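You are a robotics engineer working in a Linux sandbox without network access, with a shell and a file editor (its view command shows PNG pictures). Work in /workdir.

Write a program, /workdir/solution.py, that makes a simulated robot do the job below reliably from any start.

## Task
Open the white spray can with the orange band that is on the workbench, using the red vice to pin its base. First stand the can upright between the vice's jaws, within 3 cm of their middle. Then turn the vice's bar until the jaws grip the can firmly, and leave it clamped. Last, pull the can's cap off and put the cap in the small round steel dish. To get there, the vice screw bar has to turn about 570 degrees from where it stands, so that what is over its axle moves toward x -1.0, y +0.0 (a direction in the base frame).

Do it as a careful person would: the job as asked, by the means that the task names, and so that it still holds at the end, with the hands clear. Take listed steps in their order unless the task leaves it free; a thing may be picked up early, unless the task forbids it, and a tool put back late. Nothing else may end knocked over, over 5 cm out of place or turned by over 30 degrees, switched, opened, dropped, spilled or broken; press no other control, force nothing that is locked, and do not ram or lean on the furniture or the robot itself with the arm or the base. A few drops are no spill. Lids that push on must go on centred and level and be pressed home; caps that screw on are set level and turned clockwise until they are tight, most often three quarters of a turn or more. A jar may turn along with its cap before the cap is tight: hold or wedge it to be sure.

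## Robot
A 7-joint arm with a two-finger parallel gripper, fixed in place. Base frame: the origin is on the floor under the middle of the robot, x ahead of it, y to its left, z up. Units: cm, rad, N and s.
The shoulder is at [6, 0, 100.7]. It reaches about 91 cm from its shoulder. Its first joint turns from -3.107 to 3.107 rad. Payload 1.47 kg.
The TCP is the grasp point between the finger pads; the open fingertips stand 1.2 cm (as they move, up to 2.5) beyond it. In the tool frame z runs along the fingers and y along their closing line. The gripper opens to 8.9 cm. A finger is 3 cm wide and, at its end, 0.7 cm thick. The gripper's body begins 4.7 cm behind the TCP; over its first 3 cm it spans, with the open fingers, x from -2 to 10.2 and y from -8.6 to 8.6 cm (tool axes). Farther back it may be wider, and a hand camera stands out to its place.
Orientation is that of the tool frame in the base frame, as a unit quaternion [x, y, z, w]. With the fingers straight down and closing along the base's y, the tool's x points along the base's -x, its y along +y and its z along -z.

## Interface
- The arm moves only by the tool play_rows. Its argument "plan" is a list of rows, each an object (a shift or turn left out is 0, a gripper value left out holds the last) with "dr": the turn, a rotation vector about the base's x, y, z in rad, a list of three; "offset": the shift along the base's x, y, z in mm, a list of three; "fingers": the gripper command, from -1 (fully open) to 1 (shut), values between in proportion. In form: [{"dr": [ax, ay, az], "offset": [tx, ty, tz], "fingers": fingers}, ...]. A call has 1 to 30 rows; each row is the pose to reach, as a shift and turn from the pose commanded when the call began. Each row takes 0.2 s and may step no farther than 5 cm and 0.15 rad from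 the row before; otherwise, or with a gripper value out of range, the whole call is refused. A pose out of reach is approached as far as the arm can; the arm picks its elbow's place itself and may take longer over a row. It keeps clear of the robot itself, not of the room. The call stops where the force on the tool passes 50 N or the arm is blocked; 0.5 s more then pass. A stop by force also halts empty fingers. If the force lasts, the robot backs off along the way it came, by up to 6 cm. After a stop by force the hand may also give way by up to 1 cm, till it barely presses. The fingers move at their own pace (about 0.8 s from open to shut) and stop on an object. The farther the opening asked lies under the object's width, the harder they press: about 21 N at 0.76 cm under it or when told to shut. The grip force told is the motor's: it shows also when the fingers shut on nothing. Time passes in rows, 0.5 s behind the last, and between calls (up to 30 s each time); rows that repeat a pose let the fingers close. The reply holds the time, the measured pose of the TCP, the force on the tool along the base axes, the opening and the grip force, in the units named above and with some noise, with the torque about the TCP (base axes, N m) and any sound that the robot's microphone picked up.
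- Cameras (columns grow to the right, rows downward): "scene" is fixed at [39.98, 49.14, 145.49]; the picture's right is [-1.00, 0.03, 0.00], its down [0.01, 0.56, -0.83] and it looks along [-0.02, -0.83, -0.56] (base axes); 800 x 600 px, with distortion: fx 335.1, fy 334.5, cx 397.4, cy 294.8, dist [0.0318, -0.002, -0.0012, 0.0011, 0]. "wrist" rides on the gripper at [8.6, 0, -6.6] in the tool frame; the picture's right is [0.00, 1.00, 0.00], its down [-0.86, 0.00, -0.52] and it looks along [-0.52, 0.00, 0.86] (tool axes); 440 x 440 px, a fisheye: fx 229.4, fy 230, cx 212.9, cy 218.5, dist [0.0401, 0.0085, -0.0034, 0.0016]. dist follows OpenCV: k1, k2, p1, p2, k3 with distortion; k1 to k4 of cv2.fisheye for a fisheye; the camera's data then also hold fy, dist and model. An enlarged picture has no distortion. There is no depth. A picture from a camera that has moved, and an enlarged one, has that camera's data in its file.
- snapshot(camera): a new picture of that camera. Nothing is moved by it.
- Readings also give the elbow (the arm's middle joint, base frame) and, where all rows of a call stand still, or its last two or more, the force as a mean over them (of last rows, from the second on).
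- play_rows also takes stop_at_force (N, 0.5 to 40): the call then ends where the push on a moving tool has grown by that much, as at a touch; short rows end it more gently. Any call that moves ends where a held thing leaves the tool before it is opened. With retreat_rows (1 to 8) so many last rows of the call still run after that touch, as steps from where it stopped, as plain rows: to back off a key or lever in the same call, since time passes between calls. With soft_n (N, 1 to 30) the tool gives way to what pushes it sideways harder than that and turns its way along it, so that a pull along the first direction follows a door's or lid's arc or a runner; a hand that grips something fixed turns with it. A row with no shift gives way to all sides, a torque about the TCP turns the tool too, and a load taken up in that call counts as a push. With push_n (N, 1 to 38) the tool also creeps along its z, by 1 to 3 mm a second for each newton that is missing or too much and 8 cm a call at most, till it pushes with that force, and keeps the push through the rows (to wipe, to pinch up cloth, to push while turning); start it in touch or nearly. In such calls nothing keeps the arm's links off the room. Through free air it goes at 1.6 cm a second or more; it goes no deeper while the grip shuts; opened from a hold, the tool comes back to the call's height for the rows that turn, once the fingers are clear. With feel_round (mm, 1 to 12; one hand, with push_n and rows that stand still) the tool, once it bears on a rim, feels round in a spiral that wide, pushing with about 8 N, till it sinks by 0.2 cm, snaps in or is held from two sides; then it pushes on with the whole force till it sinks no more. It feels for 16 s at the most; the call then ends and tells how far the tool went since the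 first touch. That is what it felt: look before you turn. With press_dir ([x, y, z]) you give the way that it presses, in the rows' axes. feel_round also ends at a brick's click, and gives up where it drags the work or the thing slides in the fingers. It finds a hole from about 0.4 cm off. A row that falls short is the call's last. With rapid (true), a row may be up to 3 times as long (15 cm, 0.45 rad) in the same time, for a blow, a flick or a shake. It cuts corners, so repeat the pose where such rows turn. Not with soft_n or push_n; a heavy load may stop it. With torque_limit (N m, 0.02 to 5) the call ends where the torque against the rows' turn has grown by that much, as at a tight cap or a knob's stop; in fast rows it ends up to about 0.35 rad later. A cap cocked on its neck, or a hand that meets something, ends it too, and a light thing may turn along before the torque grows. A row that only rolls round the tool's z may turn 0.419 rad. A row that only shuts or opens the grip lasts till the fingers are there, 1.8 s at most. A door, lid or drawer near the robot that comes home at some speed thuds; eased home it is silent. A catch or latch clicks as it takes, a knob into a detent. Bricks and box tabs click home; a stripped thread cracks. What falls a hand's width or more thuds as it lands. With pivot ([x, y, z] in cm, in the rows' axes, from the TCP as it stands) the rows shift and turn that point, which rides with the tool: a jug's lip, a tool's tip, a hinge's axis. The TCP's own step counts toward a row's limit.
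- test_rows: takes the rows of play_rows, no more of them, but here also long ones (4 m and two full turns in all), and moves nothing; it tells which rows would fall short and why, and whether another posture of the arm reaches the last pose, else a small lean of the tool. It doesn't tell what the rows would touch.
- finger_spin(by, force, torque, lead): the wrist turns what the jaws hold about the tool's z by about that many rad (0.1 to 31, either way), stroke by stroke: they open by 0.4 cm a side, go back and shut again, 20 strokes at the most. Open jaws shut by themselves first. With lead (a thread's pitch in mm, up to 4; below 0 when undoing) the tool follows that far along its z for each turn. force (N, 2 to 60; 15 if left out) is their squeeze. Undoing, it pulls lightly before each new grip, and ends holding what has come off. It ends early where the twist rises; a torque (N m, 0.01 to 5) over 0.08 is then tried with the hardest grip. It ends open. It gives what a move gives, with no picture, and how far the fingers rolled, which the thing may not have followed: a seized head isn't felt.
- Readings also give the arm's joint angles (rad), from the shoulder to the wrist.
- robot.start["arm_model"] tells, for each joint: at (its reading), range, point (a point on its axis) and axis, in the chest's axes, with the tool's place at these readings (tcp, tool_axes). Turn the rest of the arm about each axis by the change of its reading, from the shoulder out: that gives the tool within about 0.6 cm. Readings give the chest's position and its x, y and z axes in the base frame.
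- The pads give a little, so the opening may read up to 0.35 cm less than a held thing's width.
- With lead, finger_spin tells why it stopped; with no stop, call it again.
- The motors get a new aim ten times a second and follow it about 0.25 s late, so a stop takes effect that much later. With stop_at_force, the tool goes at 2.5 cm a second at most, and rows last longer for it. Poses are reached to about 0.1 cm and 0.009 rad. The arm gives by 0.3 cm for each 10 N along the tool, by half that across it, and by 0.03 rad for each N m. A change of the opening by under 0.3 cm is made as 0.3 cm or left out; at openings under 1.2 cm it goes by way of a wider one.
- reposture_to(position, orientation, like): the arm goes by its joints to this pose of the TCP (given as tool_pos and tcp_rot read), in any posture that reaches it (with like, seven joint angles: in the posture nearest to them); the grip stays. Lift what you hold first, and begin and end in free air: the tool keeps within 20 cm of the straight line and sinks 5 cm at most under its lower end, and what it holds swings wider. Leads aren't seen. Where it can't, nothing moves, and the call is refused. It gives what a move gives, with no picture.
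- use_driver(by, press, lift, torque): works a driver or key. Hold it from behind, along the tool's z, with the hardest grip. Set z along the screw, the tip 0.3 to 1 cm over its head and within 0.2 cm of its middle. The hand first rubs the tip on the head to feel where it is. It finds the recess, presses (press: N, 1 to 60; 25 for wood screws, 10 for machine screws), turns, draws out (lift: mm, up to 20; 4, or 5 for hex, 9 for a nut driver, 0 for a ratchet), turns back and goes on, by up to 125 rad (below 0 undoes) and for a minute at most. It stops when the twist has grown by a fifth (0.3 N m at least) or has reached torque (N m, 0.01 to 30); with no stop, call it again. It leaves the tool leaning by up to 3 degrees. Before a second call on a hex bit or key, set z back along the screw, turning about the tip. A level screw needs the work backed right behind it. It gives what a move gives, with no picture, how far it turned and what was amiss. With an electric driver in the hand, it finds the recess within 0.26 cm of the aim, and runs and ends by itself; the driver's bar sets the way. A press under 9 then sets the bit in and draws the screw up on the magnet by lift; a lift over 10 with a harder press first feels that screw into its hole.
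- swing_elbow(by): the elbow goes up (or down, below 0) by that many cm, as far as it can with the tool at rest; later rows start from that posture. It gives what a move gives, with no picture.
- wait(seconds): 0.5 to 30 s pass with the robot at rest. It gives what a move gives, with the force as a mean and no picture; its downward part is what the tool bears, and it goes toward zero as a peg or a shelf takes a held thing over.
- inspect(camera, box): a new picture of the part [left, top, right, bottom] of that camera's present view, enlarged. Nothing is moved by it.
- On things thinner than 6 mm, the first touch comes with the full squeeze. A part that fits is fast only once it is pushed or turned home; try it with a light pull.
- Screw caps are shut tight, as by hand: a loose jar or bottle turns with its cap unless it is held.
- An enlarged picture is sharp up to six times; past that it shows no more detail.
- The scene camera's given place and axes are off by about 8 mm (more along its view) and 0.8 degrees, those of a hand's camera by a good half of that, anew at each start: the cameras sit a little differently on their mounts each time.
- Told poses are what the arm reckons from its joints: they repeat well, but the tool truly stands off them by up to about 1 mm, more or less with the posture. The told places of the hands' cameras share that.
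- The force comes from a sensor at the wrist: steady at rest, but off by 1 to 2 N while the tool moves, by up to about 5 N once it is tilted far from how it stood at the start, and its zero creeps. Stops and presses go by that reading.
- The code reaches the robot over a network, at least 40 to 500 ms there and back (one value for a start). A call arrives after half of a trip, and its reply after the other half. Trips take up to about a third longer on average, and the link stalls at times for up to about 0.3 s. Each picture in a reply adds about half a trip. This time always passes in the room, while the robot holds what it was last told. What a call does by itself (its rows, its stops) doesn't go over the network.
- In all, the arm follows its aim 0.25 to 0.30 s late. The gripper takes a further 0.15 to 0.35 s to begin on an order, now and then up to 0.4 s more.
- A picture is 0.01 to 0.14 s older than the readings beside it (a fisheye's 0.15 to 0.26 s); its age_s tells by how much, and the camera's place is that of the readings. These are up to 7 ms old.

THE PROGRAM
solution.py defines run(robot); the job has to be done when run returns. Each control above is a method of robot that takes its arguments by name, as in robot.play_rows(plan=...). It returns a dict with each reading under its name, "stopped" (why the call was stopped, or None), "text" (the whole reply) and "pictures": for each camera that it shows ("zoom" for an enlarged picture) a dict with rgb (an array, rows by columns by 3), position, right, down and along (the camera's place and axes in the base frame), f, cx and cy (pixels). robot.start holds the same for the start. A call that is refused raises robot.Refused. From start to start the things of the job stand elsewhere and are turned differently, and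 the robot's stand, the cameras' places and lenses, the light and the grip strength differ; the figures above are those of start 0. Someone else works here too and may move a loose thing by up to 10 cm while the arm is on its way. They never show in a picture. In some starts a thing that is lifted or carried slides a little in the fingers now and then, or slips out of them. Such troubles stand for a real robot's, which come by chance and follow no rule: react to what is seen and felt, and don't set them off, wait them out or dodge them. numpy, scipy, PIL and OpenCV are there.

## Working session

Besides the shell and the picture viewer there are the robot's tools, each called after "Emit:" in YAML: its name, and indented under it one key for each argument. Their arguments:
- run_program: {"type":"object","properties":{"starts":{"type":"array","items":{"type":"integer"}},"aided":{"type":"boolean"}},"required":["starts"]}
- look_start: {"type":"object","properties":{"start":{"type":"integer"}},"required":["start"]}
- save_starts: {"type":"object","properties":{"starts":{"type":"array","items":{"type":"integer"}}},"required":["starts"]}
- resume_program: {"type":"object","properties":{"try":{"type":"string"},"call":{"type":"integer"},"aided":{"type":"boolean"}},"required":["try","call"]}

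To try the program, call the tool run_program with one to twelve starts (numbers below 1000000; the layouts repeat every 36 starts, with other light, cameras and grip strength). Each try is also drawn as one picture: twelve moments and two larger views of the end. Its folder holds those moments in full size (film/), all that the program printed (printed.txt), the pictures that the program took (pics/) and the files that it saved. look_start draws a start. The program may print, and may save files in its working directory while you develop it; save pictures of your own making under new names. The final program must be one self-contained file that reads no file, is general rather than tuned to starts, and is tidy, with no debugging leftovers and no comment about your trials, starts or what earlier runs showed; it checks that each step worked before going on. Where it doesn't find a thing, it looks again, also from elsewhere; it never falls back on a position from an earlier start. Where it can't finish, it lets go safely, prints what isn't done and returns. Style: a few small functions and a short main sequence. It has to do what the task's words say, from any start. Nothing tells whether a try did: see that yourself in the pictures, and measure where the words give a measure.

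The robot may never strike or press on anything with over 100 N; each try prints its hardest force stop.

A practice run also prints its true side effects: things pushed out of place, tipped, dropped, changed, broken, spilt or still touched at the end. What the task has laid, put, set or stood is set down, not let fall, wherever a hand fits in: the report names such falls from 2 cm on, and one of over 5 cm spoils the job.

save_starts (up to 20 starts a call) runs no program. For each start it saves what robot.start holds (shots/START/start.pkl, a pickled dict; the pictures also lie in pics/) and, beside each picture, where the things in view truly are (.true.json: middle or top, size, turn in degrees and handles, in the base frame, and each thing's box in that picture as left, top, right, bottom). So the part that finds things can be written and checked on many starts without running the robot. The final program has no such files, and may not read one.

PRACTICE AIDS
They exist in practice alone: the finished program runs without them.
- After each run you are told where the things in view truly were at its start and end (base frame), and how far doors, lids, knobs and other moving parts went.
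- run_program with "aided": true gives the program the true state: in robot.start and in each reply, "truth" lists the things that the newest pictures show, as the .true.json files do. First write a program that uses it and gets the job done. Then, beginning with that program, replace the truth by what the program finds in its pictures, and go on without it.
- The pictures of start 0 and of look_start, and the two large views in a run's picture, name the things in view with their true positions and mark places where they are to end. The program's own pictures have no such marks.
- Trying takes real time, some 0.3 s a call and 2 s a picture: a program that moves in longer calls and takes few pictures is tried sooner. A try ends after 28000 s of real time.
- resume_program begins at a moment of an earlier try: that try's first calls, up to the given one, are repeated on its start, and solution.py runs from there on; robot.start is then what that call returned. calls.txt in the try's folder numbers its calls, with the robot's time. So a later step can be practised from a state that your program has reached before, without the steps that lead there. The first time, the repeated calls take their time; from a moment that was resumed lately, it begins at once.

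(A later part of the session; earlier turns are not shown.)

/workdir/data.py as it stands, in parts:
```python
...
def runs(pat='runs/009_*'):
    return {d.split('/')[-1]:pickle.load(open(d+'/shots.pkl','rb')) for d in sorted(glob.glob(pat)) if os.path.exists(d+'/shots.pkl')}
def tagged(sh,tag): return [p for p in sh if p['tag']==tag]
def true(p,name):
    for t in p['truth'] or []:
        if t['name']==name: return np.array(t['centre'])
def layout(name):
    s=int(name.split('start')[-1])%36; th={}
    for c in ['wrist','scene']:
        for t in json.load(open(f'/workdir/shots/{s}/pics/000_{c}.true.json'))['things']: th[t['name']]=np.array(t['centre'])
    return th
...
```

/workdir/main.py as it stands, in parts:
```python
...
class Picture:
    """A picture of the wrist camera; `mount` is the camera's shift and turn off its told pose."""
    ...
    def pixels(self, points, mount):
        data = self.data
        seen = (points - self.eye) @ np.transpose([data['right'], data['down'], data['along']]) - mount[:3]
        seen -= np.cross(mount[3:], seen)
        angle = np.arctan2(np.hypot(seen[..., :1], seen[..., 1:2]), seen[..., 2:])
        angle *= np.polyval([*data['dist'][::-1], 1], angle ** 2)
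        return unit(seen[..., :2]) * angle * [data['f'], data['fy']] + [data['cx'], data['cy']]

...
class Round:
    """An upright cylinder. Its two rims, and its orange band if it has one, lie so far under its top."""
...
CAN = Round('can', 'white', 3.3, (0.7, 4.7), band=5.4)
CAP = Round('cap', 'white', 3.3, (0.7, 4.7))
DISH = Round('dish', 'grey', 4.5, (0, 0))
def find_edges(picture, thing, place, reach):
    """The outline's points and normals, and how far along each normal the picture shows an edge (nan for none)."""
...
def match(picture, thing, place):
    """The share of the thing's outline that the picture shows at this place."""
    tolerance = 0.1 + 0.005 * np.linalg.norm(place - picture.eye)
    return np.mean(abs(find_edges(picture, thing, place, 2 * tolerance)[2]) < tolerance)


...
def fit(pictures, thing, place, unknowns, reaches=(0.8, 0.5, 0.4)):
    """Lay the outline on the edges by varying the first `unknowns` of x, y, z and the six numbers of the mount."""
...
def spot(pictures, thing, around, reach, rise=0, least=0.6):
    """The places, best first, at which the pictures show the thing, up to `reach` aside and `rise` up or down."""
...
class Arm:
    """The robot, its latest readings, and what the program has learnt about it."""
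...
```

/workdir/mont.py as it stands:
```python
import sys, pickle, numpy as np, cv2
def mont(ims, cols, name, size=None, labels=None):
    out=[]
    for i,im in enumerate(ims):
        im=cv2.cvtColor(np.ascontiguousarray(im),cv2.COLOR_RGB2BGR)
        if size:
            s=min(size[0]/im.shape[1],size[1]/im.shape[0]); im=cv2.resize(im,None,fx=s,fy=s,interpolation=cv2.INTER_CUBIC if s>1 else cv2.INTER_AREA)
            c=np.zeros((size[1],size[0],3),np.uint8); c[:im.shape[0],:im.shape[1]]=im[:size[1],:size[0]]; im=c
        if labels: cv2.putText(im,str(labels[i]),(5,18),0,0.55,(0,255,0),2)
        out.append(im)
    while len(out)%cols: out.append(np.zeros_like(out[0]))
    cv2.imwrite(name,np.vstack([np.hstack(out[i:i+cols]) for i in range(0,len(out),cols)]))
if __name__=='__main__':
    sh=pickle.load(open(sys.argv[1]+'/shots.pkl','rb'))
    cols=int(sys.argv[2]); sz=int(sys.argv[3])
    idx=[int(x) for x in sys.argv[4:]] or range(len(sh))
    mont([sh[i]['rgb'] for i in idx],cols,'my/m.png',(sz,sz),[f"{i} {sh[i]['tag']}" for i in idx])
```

View /workdir/my/m.png

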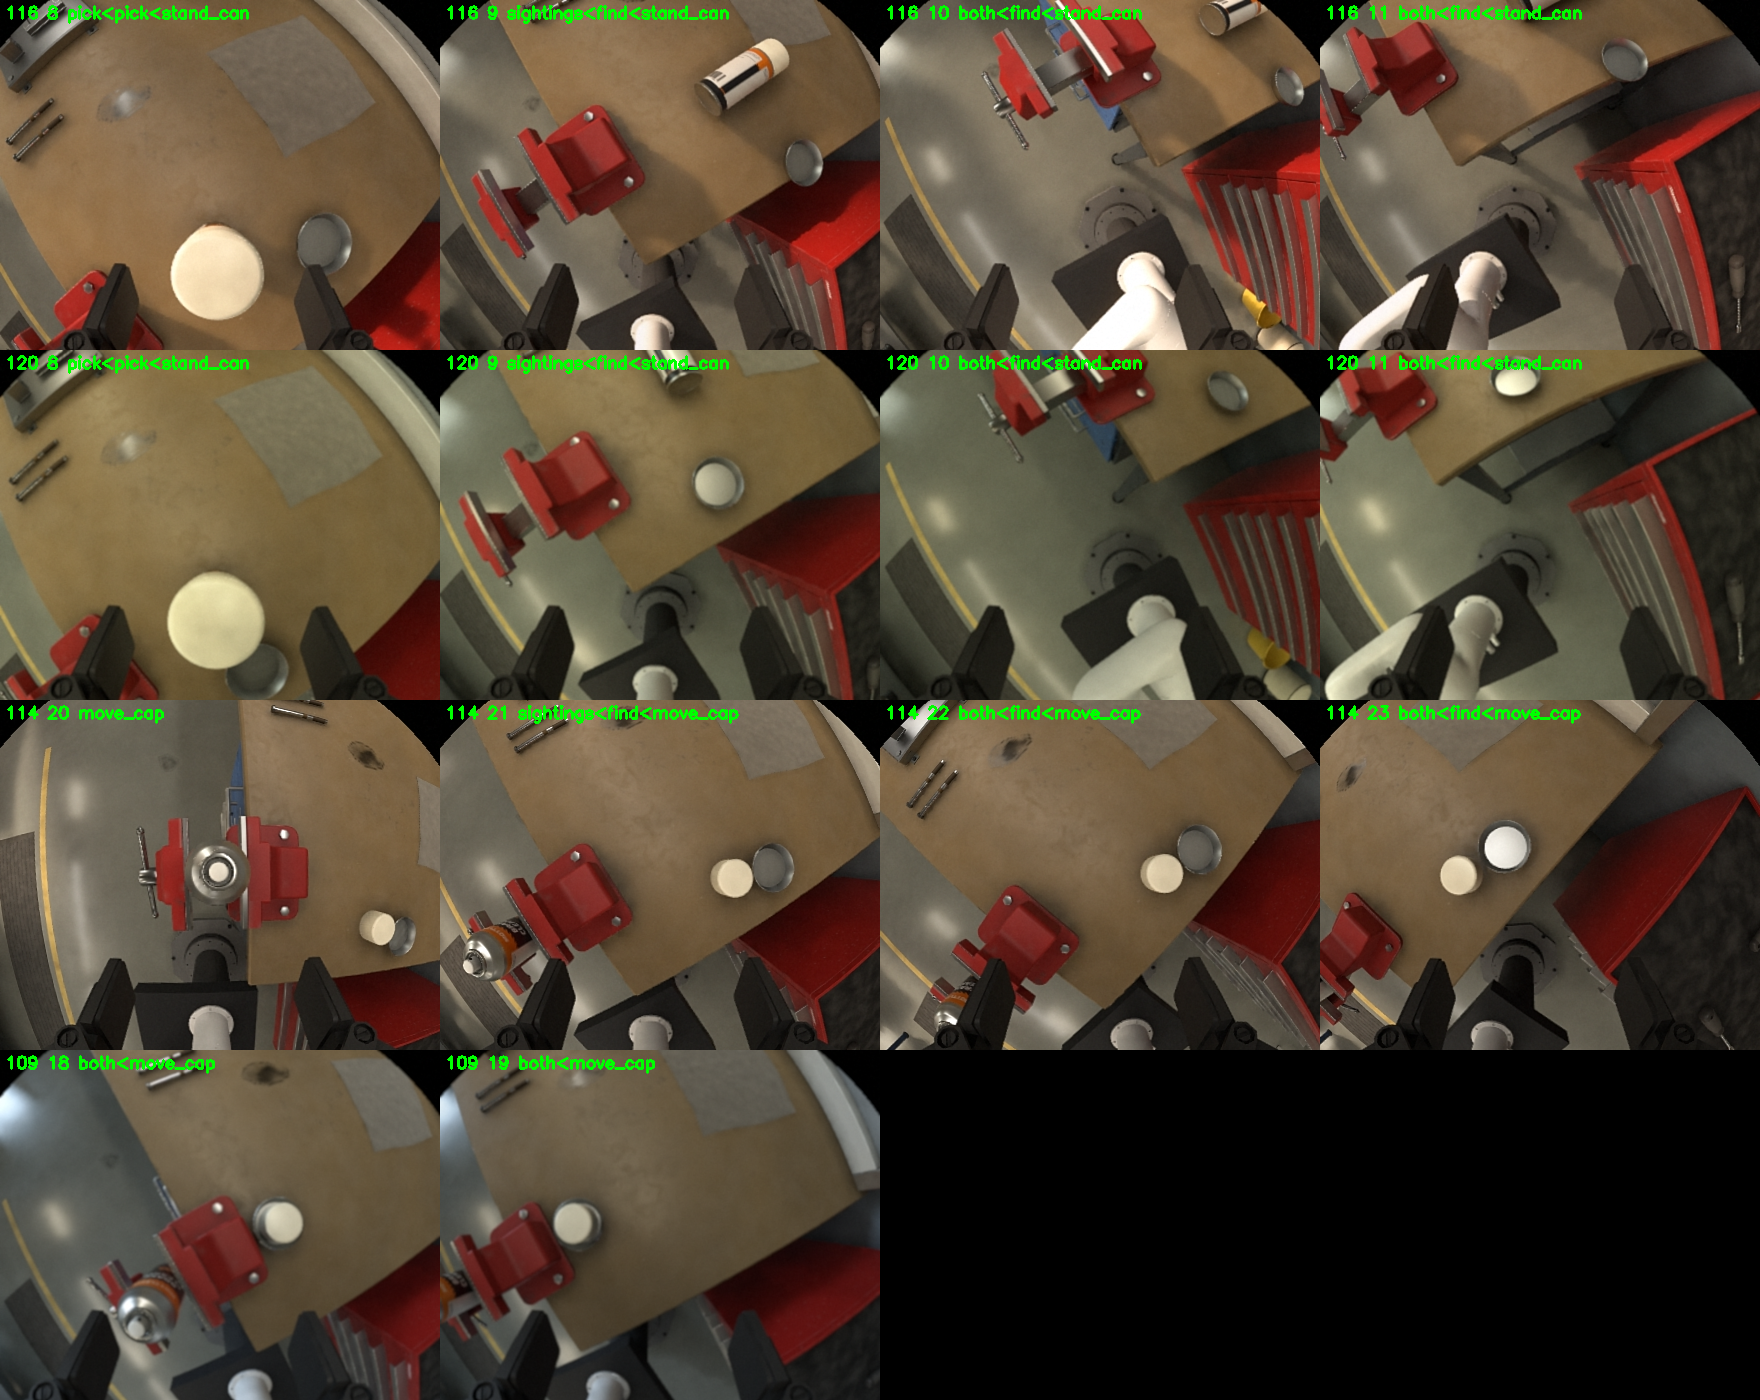

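```bash
cd /workdir && sed -n 28,42p runs/011_start116/calls.txt | cut -c1-200; cat main.py > solution.py; cat >> solution.py <<'EOF'

import pickle
def proj(p, X):
    d = np.array(X, float) - p['position']; c = np.array([d @ p['right'], d @ p['down'], d @ p['along']])
    return np.array([p['cx'] + p['f'] * c[0] / c[2], p['cy'] + p['f'] * c[1] / c[2]])
def run(robot):
    arm = Arm(robot); S = []
    print(arm.position, arm.state['grip_width'], arm.state['wrist_force'], arm.state['ft_torque'])
    r = robot.snapshot(camera='wrist'); S.append(dict(r['pictures']['wrist'], tag='w'))
    print([(t['name'], t['centre'], t.get('tilt')) for t in r['truth'] if t['name'] in ('lid', 'brake cleaner can')])
    p = robot.snapshot(camera='scene')['pictures']['scene']; u, v = proj(p, arm.position - 3 * Z)
    r = robot.inspect(camera='scene', box=[int(u - 50), int(v - 50), int(u + 50), int(v + 50)]); S.append(dict(r['pictures']['zoom'], tag='z'))
    print([(t['name'], t['centre'], t.get('tilt')) for t in r['truth'] if t['name'] in ('lid', 'brake cleaner can')])
    pickle.dump(S, open('shots.pkl', 'wb'))
EOF
```

```text
28 43.1 s play_rows
29 44.2 s wait
30 44.3 s snapshot
31 45.2 s play_rows
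32 46.7 s wait
33 49.7 s play_rows
34 51.7 s play_rows
35 56.0 s play_rows
36 59.0 s play_rows
37 60.6 s wait
38 64.5 s play_rows
39 66.1 s wait
40 67.9 s play_rows
41 69.8 s play_rows
42 70.6 s play_rows
```

Emit:
resume_program:
  try: "011_start116"
  call: 37
  aided: true

```text
start 116: the program ran to its end; ended at 61 s after 3 calls; force stops 0; side effects: lubricant can/cap is still touched; picture: runs/012_start116/film.png
truly, at the start (base frame, cm): brake cleaner can middle [52.0, -38.0, 96.1], turned 0.0 degrees; vice jaw middle [52.0, -2.8, 95.0], slid to 7.2 (shut 0.0, open 8.0); vice screw bar middle [52.0, 4.7, 92.6], turned to 4320.0 degrees (shut 0.0, open 200.0); sample dish middle [42.2, -50.3, 89.1], turned -170.0 degrees; lid middle [52.0, -38.0, 103.3], turned 0.0 degrees
truly, at the end (base frame, cm): brake cleaner can middle [52.1, -37.9, 107.4], turned 2.0 degrees; vice jaw middle [52.0, -2.8, 95.0], slid to 7.2 (shut 0.0, open 8.0); vice screw bar middle [52.0, 4.7, 92.6], turned to 4320.0 degrees (shut 0.0, open 200.0); sample dish middle [42.2, -50.3, 89.1], turned -170.0 degrees; lid middle [52.2, -37.9, 114.6], turned 2.0 degrees; workshop rag middle [64.8, -66.2, 88.1], its own corners [[77.0, -55.9, 88.1], [55.3, -53.9, 88.1], [53.1, -75.8, 88.2], [74.8, -77.9, 88.2]], 100% lying open
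truly, parts that move: vice jaw slides from 0 (shut) to 80 (open) mm: 72 at the start, 72 to 72 on the way, 72 at the end; vice screw bar turns from 0 (shut) to 200 (open) degrees: 4320 at the start, 4320 to 4320 on the way, 4320 at the end; keys drawer slides from 0 (shut) to 408 (open) mm: 0 at the start, 0 to 0 on the way, 0 at the end; springs drawer slides from 0 (shut) to 408 (open) mm: 0 at the start, 0 to 0 on the way, 0 at the end
[ 52.12 -37.8  119.26] 6.11 [0.2, -0.2, -2.2] [0.03, 0.01, -0.05]
[('brake cleaner can', [52.1, -37.9, 107.4], 1), ('lid', [52.2, -37.9, 114.6], 1)]
[('brake cleaner can', [52.1, -37.9, 107.4], 1), ('lid', [52.2, -37.9, 114.6], 1)]
```

```bash
cd /workdir && python3 mont.py runs/012_start116 2 500; grep -h "pick<stand_can\|move<stand_can\|lower<stand\|WEIGHT" runs/011_start116/log.txt | sed 's/ J \[[^]]*\]//; s/; the commanded.*one//' | cut -c1-150 | head -9; grep -h "lower<stand_can" runs/011_*/log.txt | sed 's/ J \[[^]]*\]//; s/; the commanded.*one//' | cut -c26-200; grep -h WEIGHT runs/011_*/log.txt | tr '\n' ' ' | sed 's/WEIGHT//g'
```

```text
MOVE move<pick<pick<stand_can t 41.7 p [52.0, -38.03, 119.27] F [0.1, -0.3, 0.1] T [0.05, 0.0, -0.04] w 8.87 0.1 None
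MOVE move<pick<pick<stand_can t 43.1 p [51.99, -37.82, 109.69] F [0.2, 0.0, -0.5] T [-0.01, -0.03, -0.05] w 8.87 0.0 None
SPOT pick<pick<stand_can cap pics [8] around [ 52.01 -37.9  105.73] 1 0.5 -> [ 51.95 -37.87 105.5 ] [0.98] cpu 0.0
MOVE move<pick<pick<stand_can t 45.2 p [51.98, -37.8, 108.46] F [0.2, -0.3, -0.2] T [0.04, 0.0, -0.03] w 8.87 0.1 None
MOVE move<pick<pick<stand_can t 49.7 p [52.01, -37.94, 102.44] F [0.2, 0.0, -0.2] T [0.0, 0.0, -0.04] w 8.87 0.0 None
MOVE move<pick<pick<stand_can t 56.0 p [51.94, -37.94, 108.39] F [0.0, -0.2, -2.3] T [0.02, -0.04, -0.03] w 6.11 26.5 None
MOVE move<pick<pick<stand_can t 59.0 p [52.11, -37.8, 119.26] F [0.1, -0.2, -2.2] T [0.01, -0.01, -0.03] w 6.11 26.5 None
WEIGHT 2.20
MOVE move<stand_can t 64.5 p [52.08, -14.35, 119.2] F [0.1, -0.3, 0.1] T [0.06, 0.0, 0.02] w 0.0 2.1 stopped in row 17: the held thing left the tool #
 t 72.0 p [52.04, -6.16, 108.85] F [0.3, 0.3, -1.8] T [-0.01, 0.03, -0.03] w 6.6 27.4 stopped in row 8: the force on the tool changed by as much as was asked; the commanded po
 t 86.4 p [47.04, -1.13, 108.82] F [0.3, -0.2, -1.8] T [0.06, 0.05, -0.01] w 6.6 27.7 stopped in row 8: the force on the tool changed by as much as was asked; the commanded po
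 t 102.8 p [56.98, -6.21, 108.95] F [0.0, 0.6, -2.5] T [-0.08, -0.03, -0.05] w 6.59 26.9 stopped in row 8: the force on the tool changed by as much as was asked; the commanded
 t 76.4 p [47.13, -11.14, 108.7] F [0.1, 0.3, -2.1] T [-0.04, 0.01, 0.0] w 6.55 27.7 stopped in row 8: the force on the tool changed by as much as was asked; the commanded pos
 t 81.0 p [46.88, -1.19, 108.84] F [0.1, -0.5, -1.7] T [0.07, 0.03, 0.05] w 6.61 27.7 stopped in row 8: the force on the tool changed by as much as was asked; the commanded po
 t 71.8 p [47.02, -1.17, 108.7] F [-0.2, 0.0, -2.0] T [-0.04, -0.01, -0.02] w 6.59 27.7 stopped in row 8: the force on the tool changed by as much as was asked; the commanded 
 t 79.1 p [47.1, -1.22, 108.84] F [0.2, 0.2, -2.1] T [-0.02, 0.03, -0.02] w 6.6 27.5 stopped in row 8: the force on the tool changed by as much as was asked; the commanded pos
 t 74.2 p [52.09, -6.23, 108.74] F [1.2, 0.5, -2.1] T [-0.05, 0.17, 0.01] w 6.6 27.4 stopped in row 8: the force on the tool changed by as much as was asked; the commanded pos
 t 76.9 p [47.1, -11.17, 108.73] F [-0.2, 0.7, -1.2] T [-0.04, 0.01, -0.05] w 6.55 23.7 stopped in row 8: the force on the tool changed by as much as was asked; the commanded 
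 t 101.5 p [57.08, -11.21, 108.78] F [-0.4, 0.3, 0.0] T [-0.03, 0.0, -0.05] w 6.57 23.0 stopped in row 9: the force on the tool changed by as much as was asked; the commanded 
 2.20  0.00  1.60  0.00  0.20  0.30  0.30  0.30  0.20  2.00  0.90  2.30  0.30  1.50  0.50  2.30  -0.10  2.40  0.30  0.00  2.10  0.60  2.20  2.50  0.70  2.10  0.30 
```

View /workdir/my/m.png

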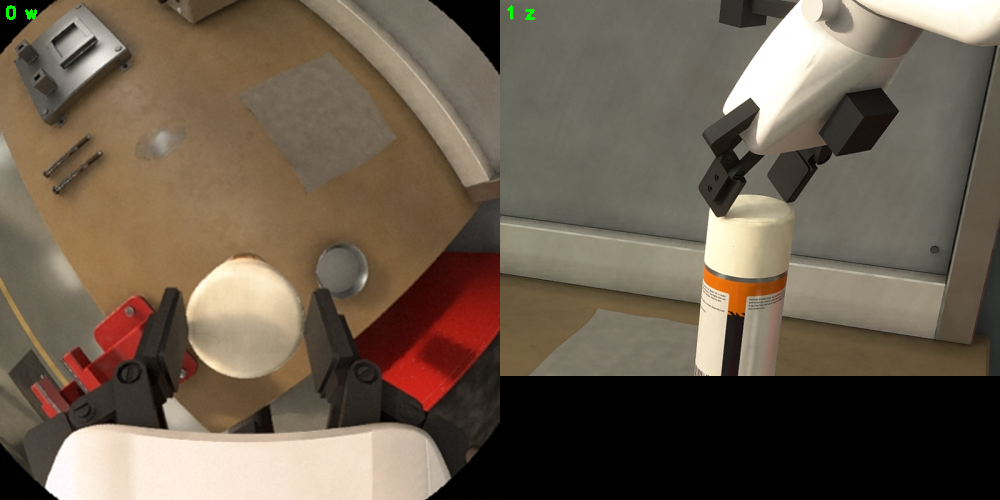

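```bash
cd /workdir && cat > t4.py <<'EOF'
from main import *
from data import runs,tagged,true,layout
import pickle
np.set_printoptions(precision=2,suppress=True,linewidth=250)
R=runs('runs/011_*')
def best(P,thing,at):
    f=spot(P,thing,at,0.5,0,0.05)
    return (min(match(p,thing,f[0]) for p in P), np.linalg.norm(f[0]-at)) if f else (0,0)
for thing in (CAP,Round('t','white',3.1,(0.3,0.3)),Round('t','white',3.2,(0.4,0.4)),Round('t','white',3.3,(0.7,0.3)),Round('t','white',3.25,(0.7,0.7))):
  for tag in ('both<move_cap','both<find<move_cap'):
    o=[]
    for k,sh in R.items():
        ps=tagged(sh,tag)[:2]
        if len(ps)<2: continue
        o.append(best([Picture(p,p['mount']) for p in ps],thing,np.r_[layout(k)['sample dish'][:2],93]))
    print(thing.radius,thing.rims,tag[5:9],np.array(o)[:,0],np.array(o)[:,1].max().round(2))
o=[]
for k,sh in R.items():
    ps=tagged(sh,'both<move_cap')[:2]
    if ps: o.append(best([Picture(p,p['mount']) for p in ps],DISH,np.r_[layout(k)['sample dish'][:2],90.3]))
print('dish with cap',np.array(o).T)
M=pickle.load(open('my/M.pkl','rb'))
for tag in ('gripped','carry','cap gripped','pulled','hover'):
    o=[]
    for k,sh in runs('runs/009_*').items():
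        p=tagged(sh,tag)[0]; P=Picture(p,M[k][1]); f=spot([P],CAP,np.array(p['tool_pos']),0.5,3,0.3)
        o.append([match(P,CAP,f[0]),f[0][2]-true(p,'lid')[2]-2.3] if f else [0,0])
    print(tag,*np.array(o).T)
p=pickle.load(open('runs/012_start116/shots.pkl','rb'))[0]; P=Picture(p,R['011_start116'][8]['mount']); print([(x,match(P,CAP,x)) for x in spot([P],CAP,np.array([52.12,-37.8,119.26]),0.5,3,0.3)])
EOF
python3 t4.py; grep -h "SPOT find<\|SPOT sight" runs/011_start{108,111,112,113,115,117,118}/log.txt | sed 's/pics.*->//; s/cpu.*//; s/SPOT //; s/\[[^]]*\] \[/[/g' | sort | awk '{k=$1" "$2; $1="";$2=""; a[k]=a[k]" |"$0} END{for(k in a) print k, a[k]}'
```

```text
3.3 (0.7, 4.7) move [0.73 0.42 0.83 0.71 0.69 0.83 0.67 0.69 0.71 0.77] 0.29
3.3 (0.7, 4.7) find [0.31 0.35 0.25 0.17 0.44 0.17 0.21 0.4  0.19 0.29] 1.04
3.1 (0.3, 0.3) move [0.9  0.75 0.62 0.9  0.88 0.88 0.92 0.9  0.94 0.94] 0.24
3.1 (0.3, 0.3) find [0.23 0.21 0.25 0.21 0.06 0.17 0.23 0.17 0.19 0.23] 1.32
3.2 (0.4, 0.4) move [0.88 0.83 0.88 0.92 0.9  0.85 0.9  0.9  0.92 0.94] 0.25
3.2 (0.4, 0.4) find [0.23 0.19 0.25 0.19 0.08 0.15 0.17 0.15 0.21 0.25] 1.34
3.3 (0.7, 0.3) move [0.9  0.77 0.85 0.9  0.9  0.85 0.94 0.9  0.9  0.9 ] 0.25
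3.3 (0.7, 0.3) find [0.25 0.23 0.31 0.21 0.08 0.19 0.23 0.15 0.21 0.25] 1.24
3.25 (0.7, 0.7) move [0.85 0.77 0.62 0.9  0.81 0.85 0.92 0.88 0.9  0.92] 0.24
3.25 (0.7, 0.7) find [0.21 0.27 0.29 0.21 0.23 0.17 0.25 0.19 0.23 0.31] 1.32
dish with cap [[0.9  0.94 0.77 0.88 0.73 0.69 0.5  0.79 0.71 0.73]
 [0.16 0.31 0.05 0.15 0.06 0.15 0.22 0.13 0.2  0.23]]
gripped [0.54 0.69 0.69 0.67 0.65 0.67 0.69 0.5  0.6  0.54] [-0.96 -0.02  0.22  0.25  0.16  0.31  0.45 -1.7   0.13 -1.02]
carry [0.71 0.71 0.67 0.65 0.75 0.77 0.71 0.85 0.67 0.69] [0.27 0.05 0.22 0.26 0.26 0.34 0.49 0.14 0.21 0.28]
cap gripped [0.88 0.85 0.9  0.85 0.83 0.92 0.81 0.85 0.92 0.9 ] [0.28 0.14 0.19 0.34 0.33 0.36 0.54 0.33 0.29 0.36]
pulled [0.9  0.77 0.88 0.83 0.79 0.88 0.81 0.85 0.88 0.77] [0.34 0.24 0.29 0.42 0.32 0.43 0.35 0.3  0.29 0.4 ]
hover [0.5  0.56 0.75 0.65 0.65 0.67 0.5  0.69 0.5  0.48] [ 0.93 -4.86  0.17  0.3   0.22  0.22  0.04  0.26  1.74  2.02]
[(array([ 52.15, -37.67, 116.86]), np.float64(0.9166666666666666)), (array([ 52.14, -37.67, 116.86]), np.float64(0.9166666666666666)), (array([ 52.57, -37.65, 122.01]), np.float64(0.3333333333333333))]
sightings<find<stand_can can  |  [0.62] |  [0.94]; [0.94]; [0.58] |  [1.]; [0.98] |  [1.]; [1.] |  [1.]; [1.] |  [1.]; [1.] |  [1.]; [1.] |  [1.]; [1.]; [0.56]
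find<stand_can can  |  |  [0.98 0.96] |  [1. 0.92] |  [1. 0.92]; [1. 0.71] |  [1. 0.92]; [1. 0.81] |  [1. 0.94] |  [1. 0.96] |  [1. 0.9]; [1. 0.88]
sightings<find_vice vice  |  [0.85]; [0.85]; [0.85] |  [0.92]; [0.92]; [0.92] |  [0.94]; [0.94] |  [0.94]; [0.94]; [0.94] |  [0.94]; [0.94]; [0.94] |  [0.96]; [0.96]; [0.58]; [0.58] |  [0.9]; [0.9]; [0.9]; [0.9]
sightings<find<move_cap dish  |  [0.75] |  [0.96] |  [0.98] |  [0.9] |  [0.9] |  [1.] |  [1.]
find<move_cap dish  |  [0.88 1. ] |  [0.94 0.85] |  [0.96 0.96] |  [0.96 1. ] |  [0.96 1. ] |  [1. 0.94] |  [1. 1.]
```

```bash
cd /workdir && grep SPOT runs/011_start108/log.txt | sed -n 2,5p | cut -c1-200; cat > t5.py <<'EOF'
from main import *
from data import runs,tagged,true,layout,mont
np.set_printoptions(precision=2,suppress=True,linewidth=250)
def draw(p,thing,place,half=60,k=4):
    P=Picture(p,p['mount']); pts,n,s=find_edges(P,thing,place,0.6); c=P.pixels(place,P.mount)
    A=np.array([[k,0,k*(half-c[0])],[0,k,k*(half-c[1])]]); im=cv2.warpAffine(p['rgb'],A,(2*half*k,2*half*k),flags=cv2.INTER_CUBIC)
    for Q,col in ((pts,(0,255,0)),((pts+s[:,None]*n)[np.isfinite(s)],(0,0,255))):
        for q in P.pixels(Q,P.mount): cv2.circle(im,tuple(np.int32(np.round(A@np.r_[q,1])).tolist()),2,col,-1)
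    return im
if __name__=='__main__':
  R=runs('runs/011_*'); ims=[]
  for k,i,t in (('011_start108',5,[51.4,-34.4,105.6]),('011_start110',9,[57.6,-37.2,105.6]),('011_start115',5,[50.4,-29.1,105.6])):
    p=R[k][i]; P=Picture(p,p['mount']); t=np.array(t); f=fit([P],CAN,t,3); print(f,match(P,CAN,t),match(P,CAN,f)); ims.append(draw(p,CAN,t))
  mont(ims,3,'my/m.png')
EOF
python3 t5.py
```

```text
SPOT sightings<find<stand_can can pics [5] around [ 44.4  -23.58 108.73] 35 3.1 -> [ 51.39 -34.47 105.8 ] [1.]; [ 51.4  -34.47 105.8 ] [1.] cpu 1.4
SPOT find<stand_can can pics [6, 7] around [ 51.39 -34.47 105.8 ] 3 3.1 -> [ 51.42 -34.4  105.9 ] [1.  0.9]; [ 51.37 -34.46 105.72] [1.   0.88] cpu 0.3
SPOT pick<pick<stand_can cap pics [8] around [ 51.42 -34.4  105.9 ] 1 0.5 -> [ 51.29 -34.33 105.61] [1.] cpu 0.0
SPOT check_vice<stand_can can pics [9] around [ 52.01  -6.19 111.83] 2 0.5 -> [ 52.2   -6.24 111.75] [0.96] cpu 0.0
[ 51.39 -34.47 105.8 ] 0.875 1.0
[ 57.56 -37.17 105.94] 0.6458333333333334 0.7083333333333334
[ 50.5  -29.23 105.47] 1.0 1.0
```

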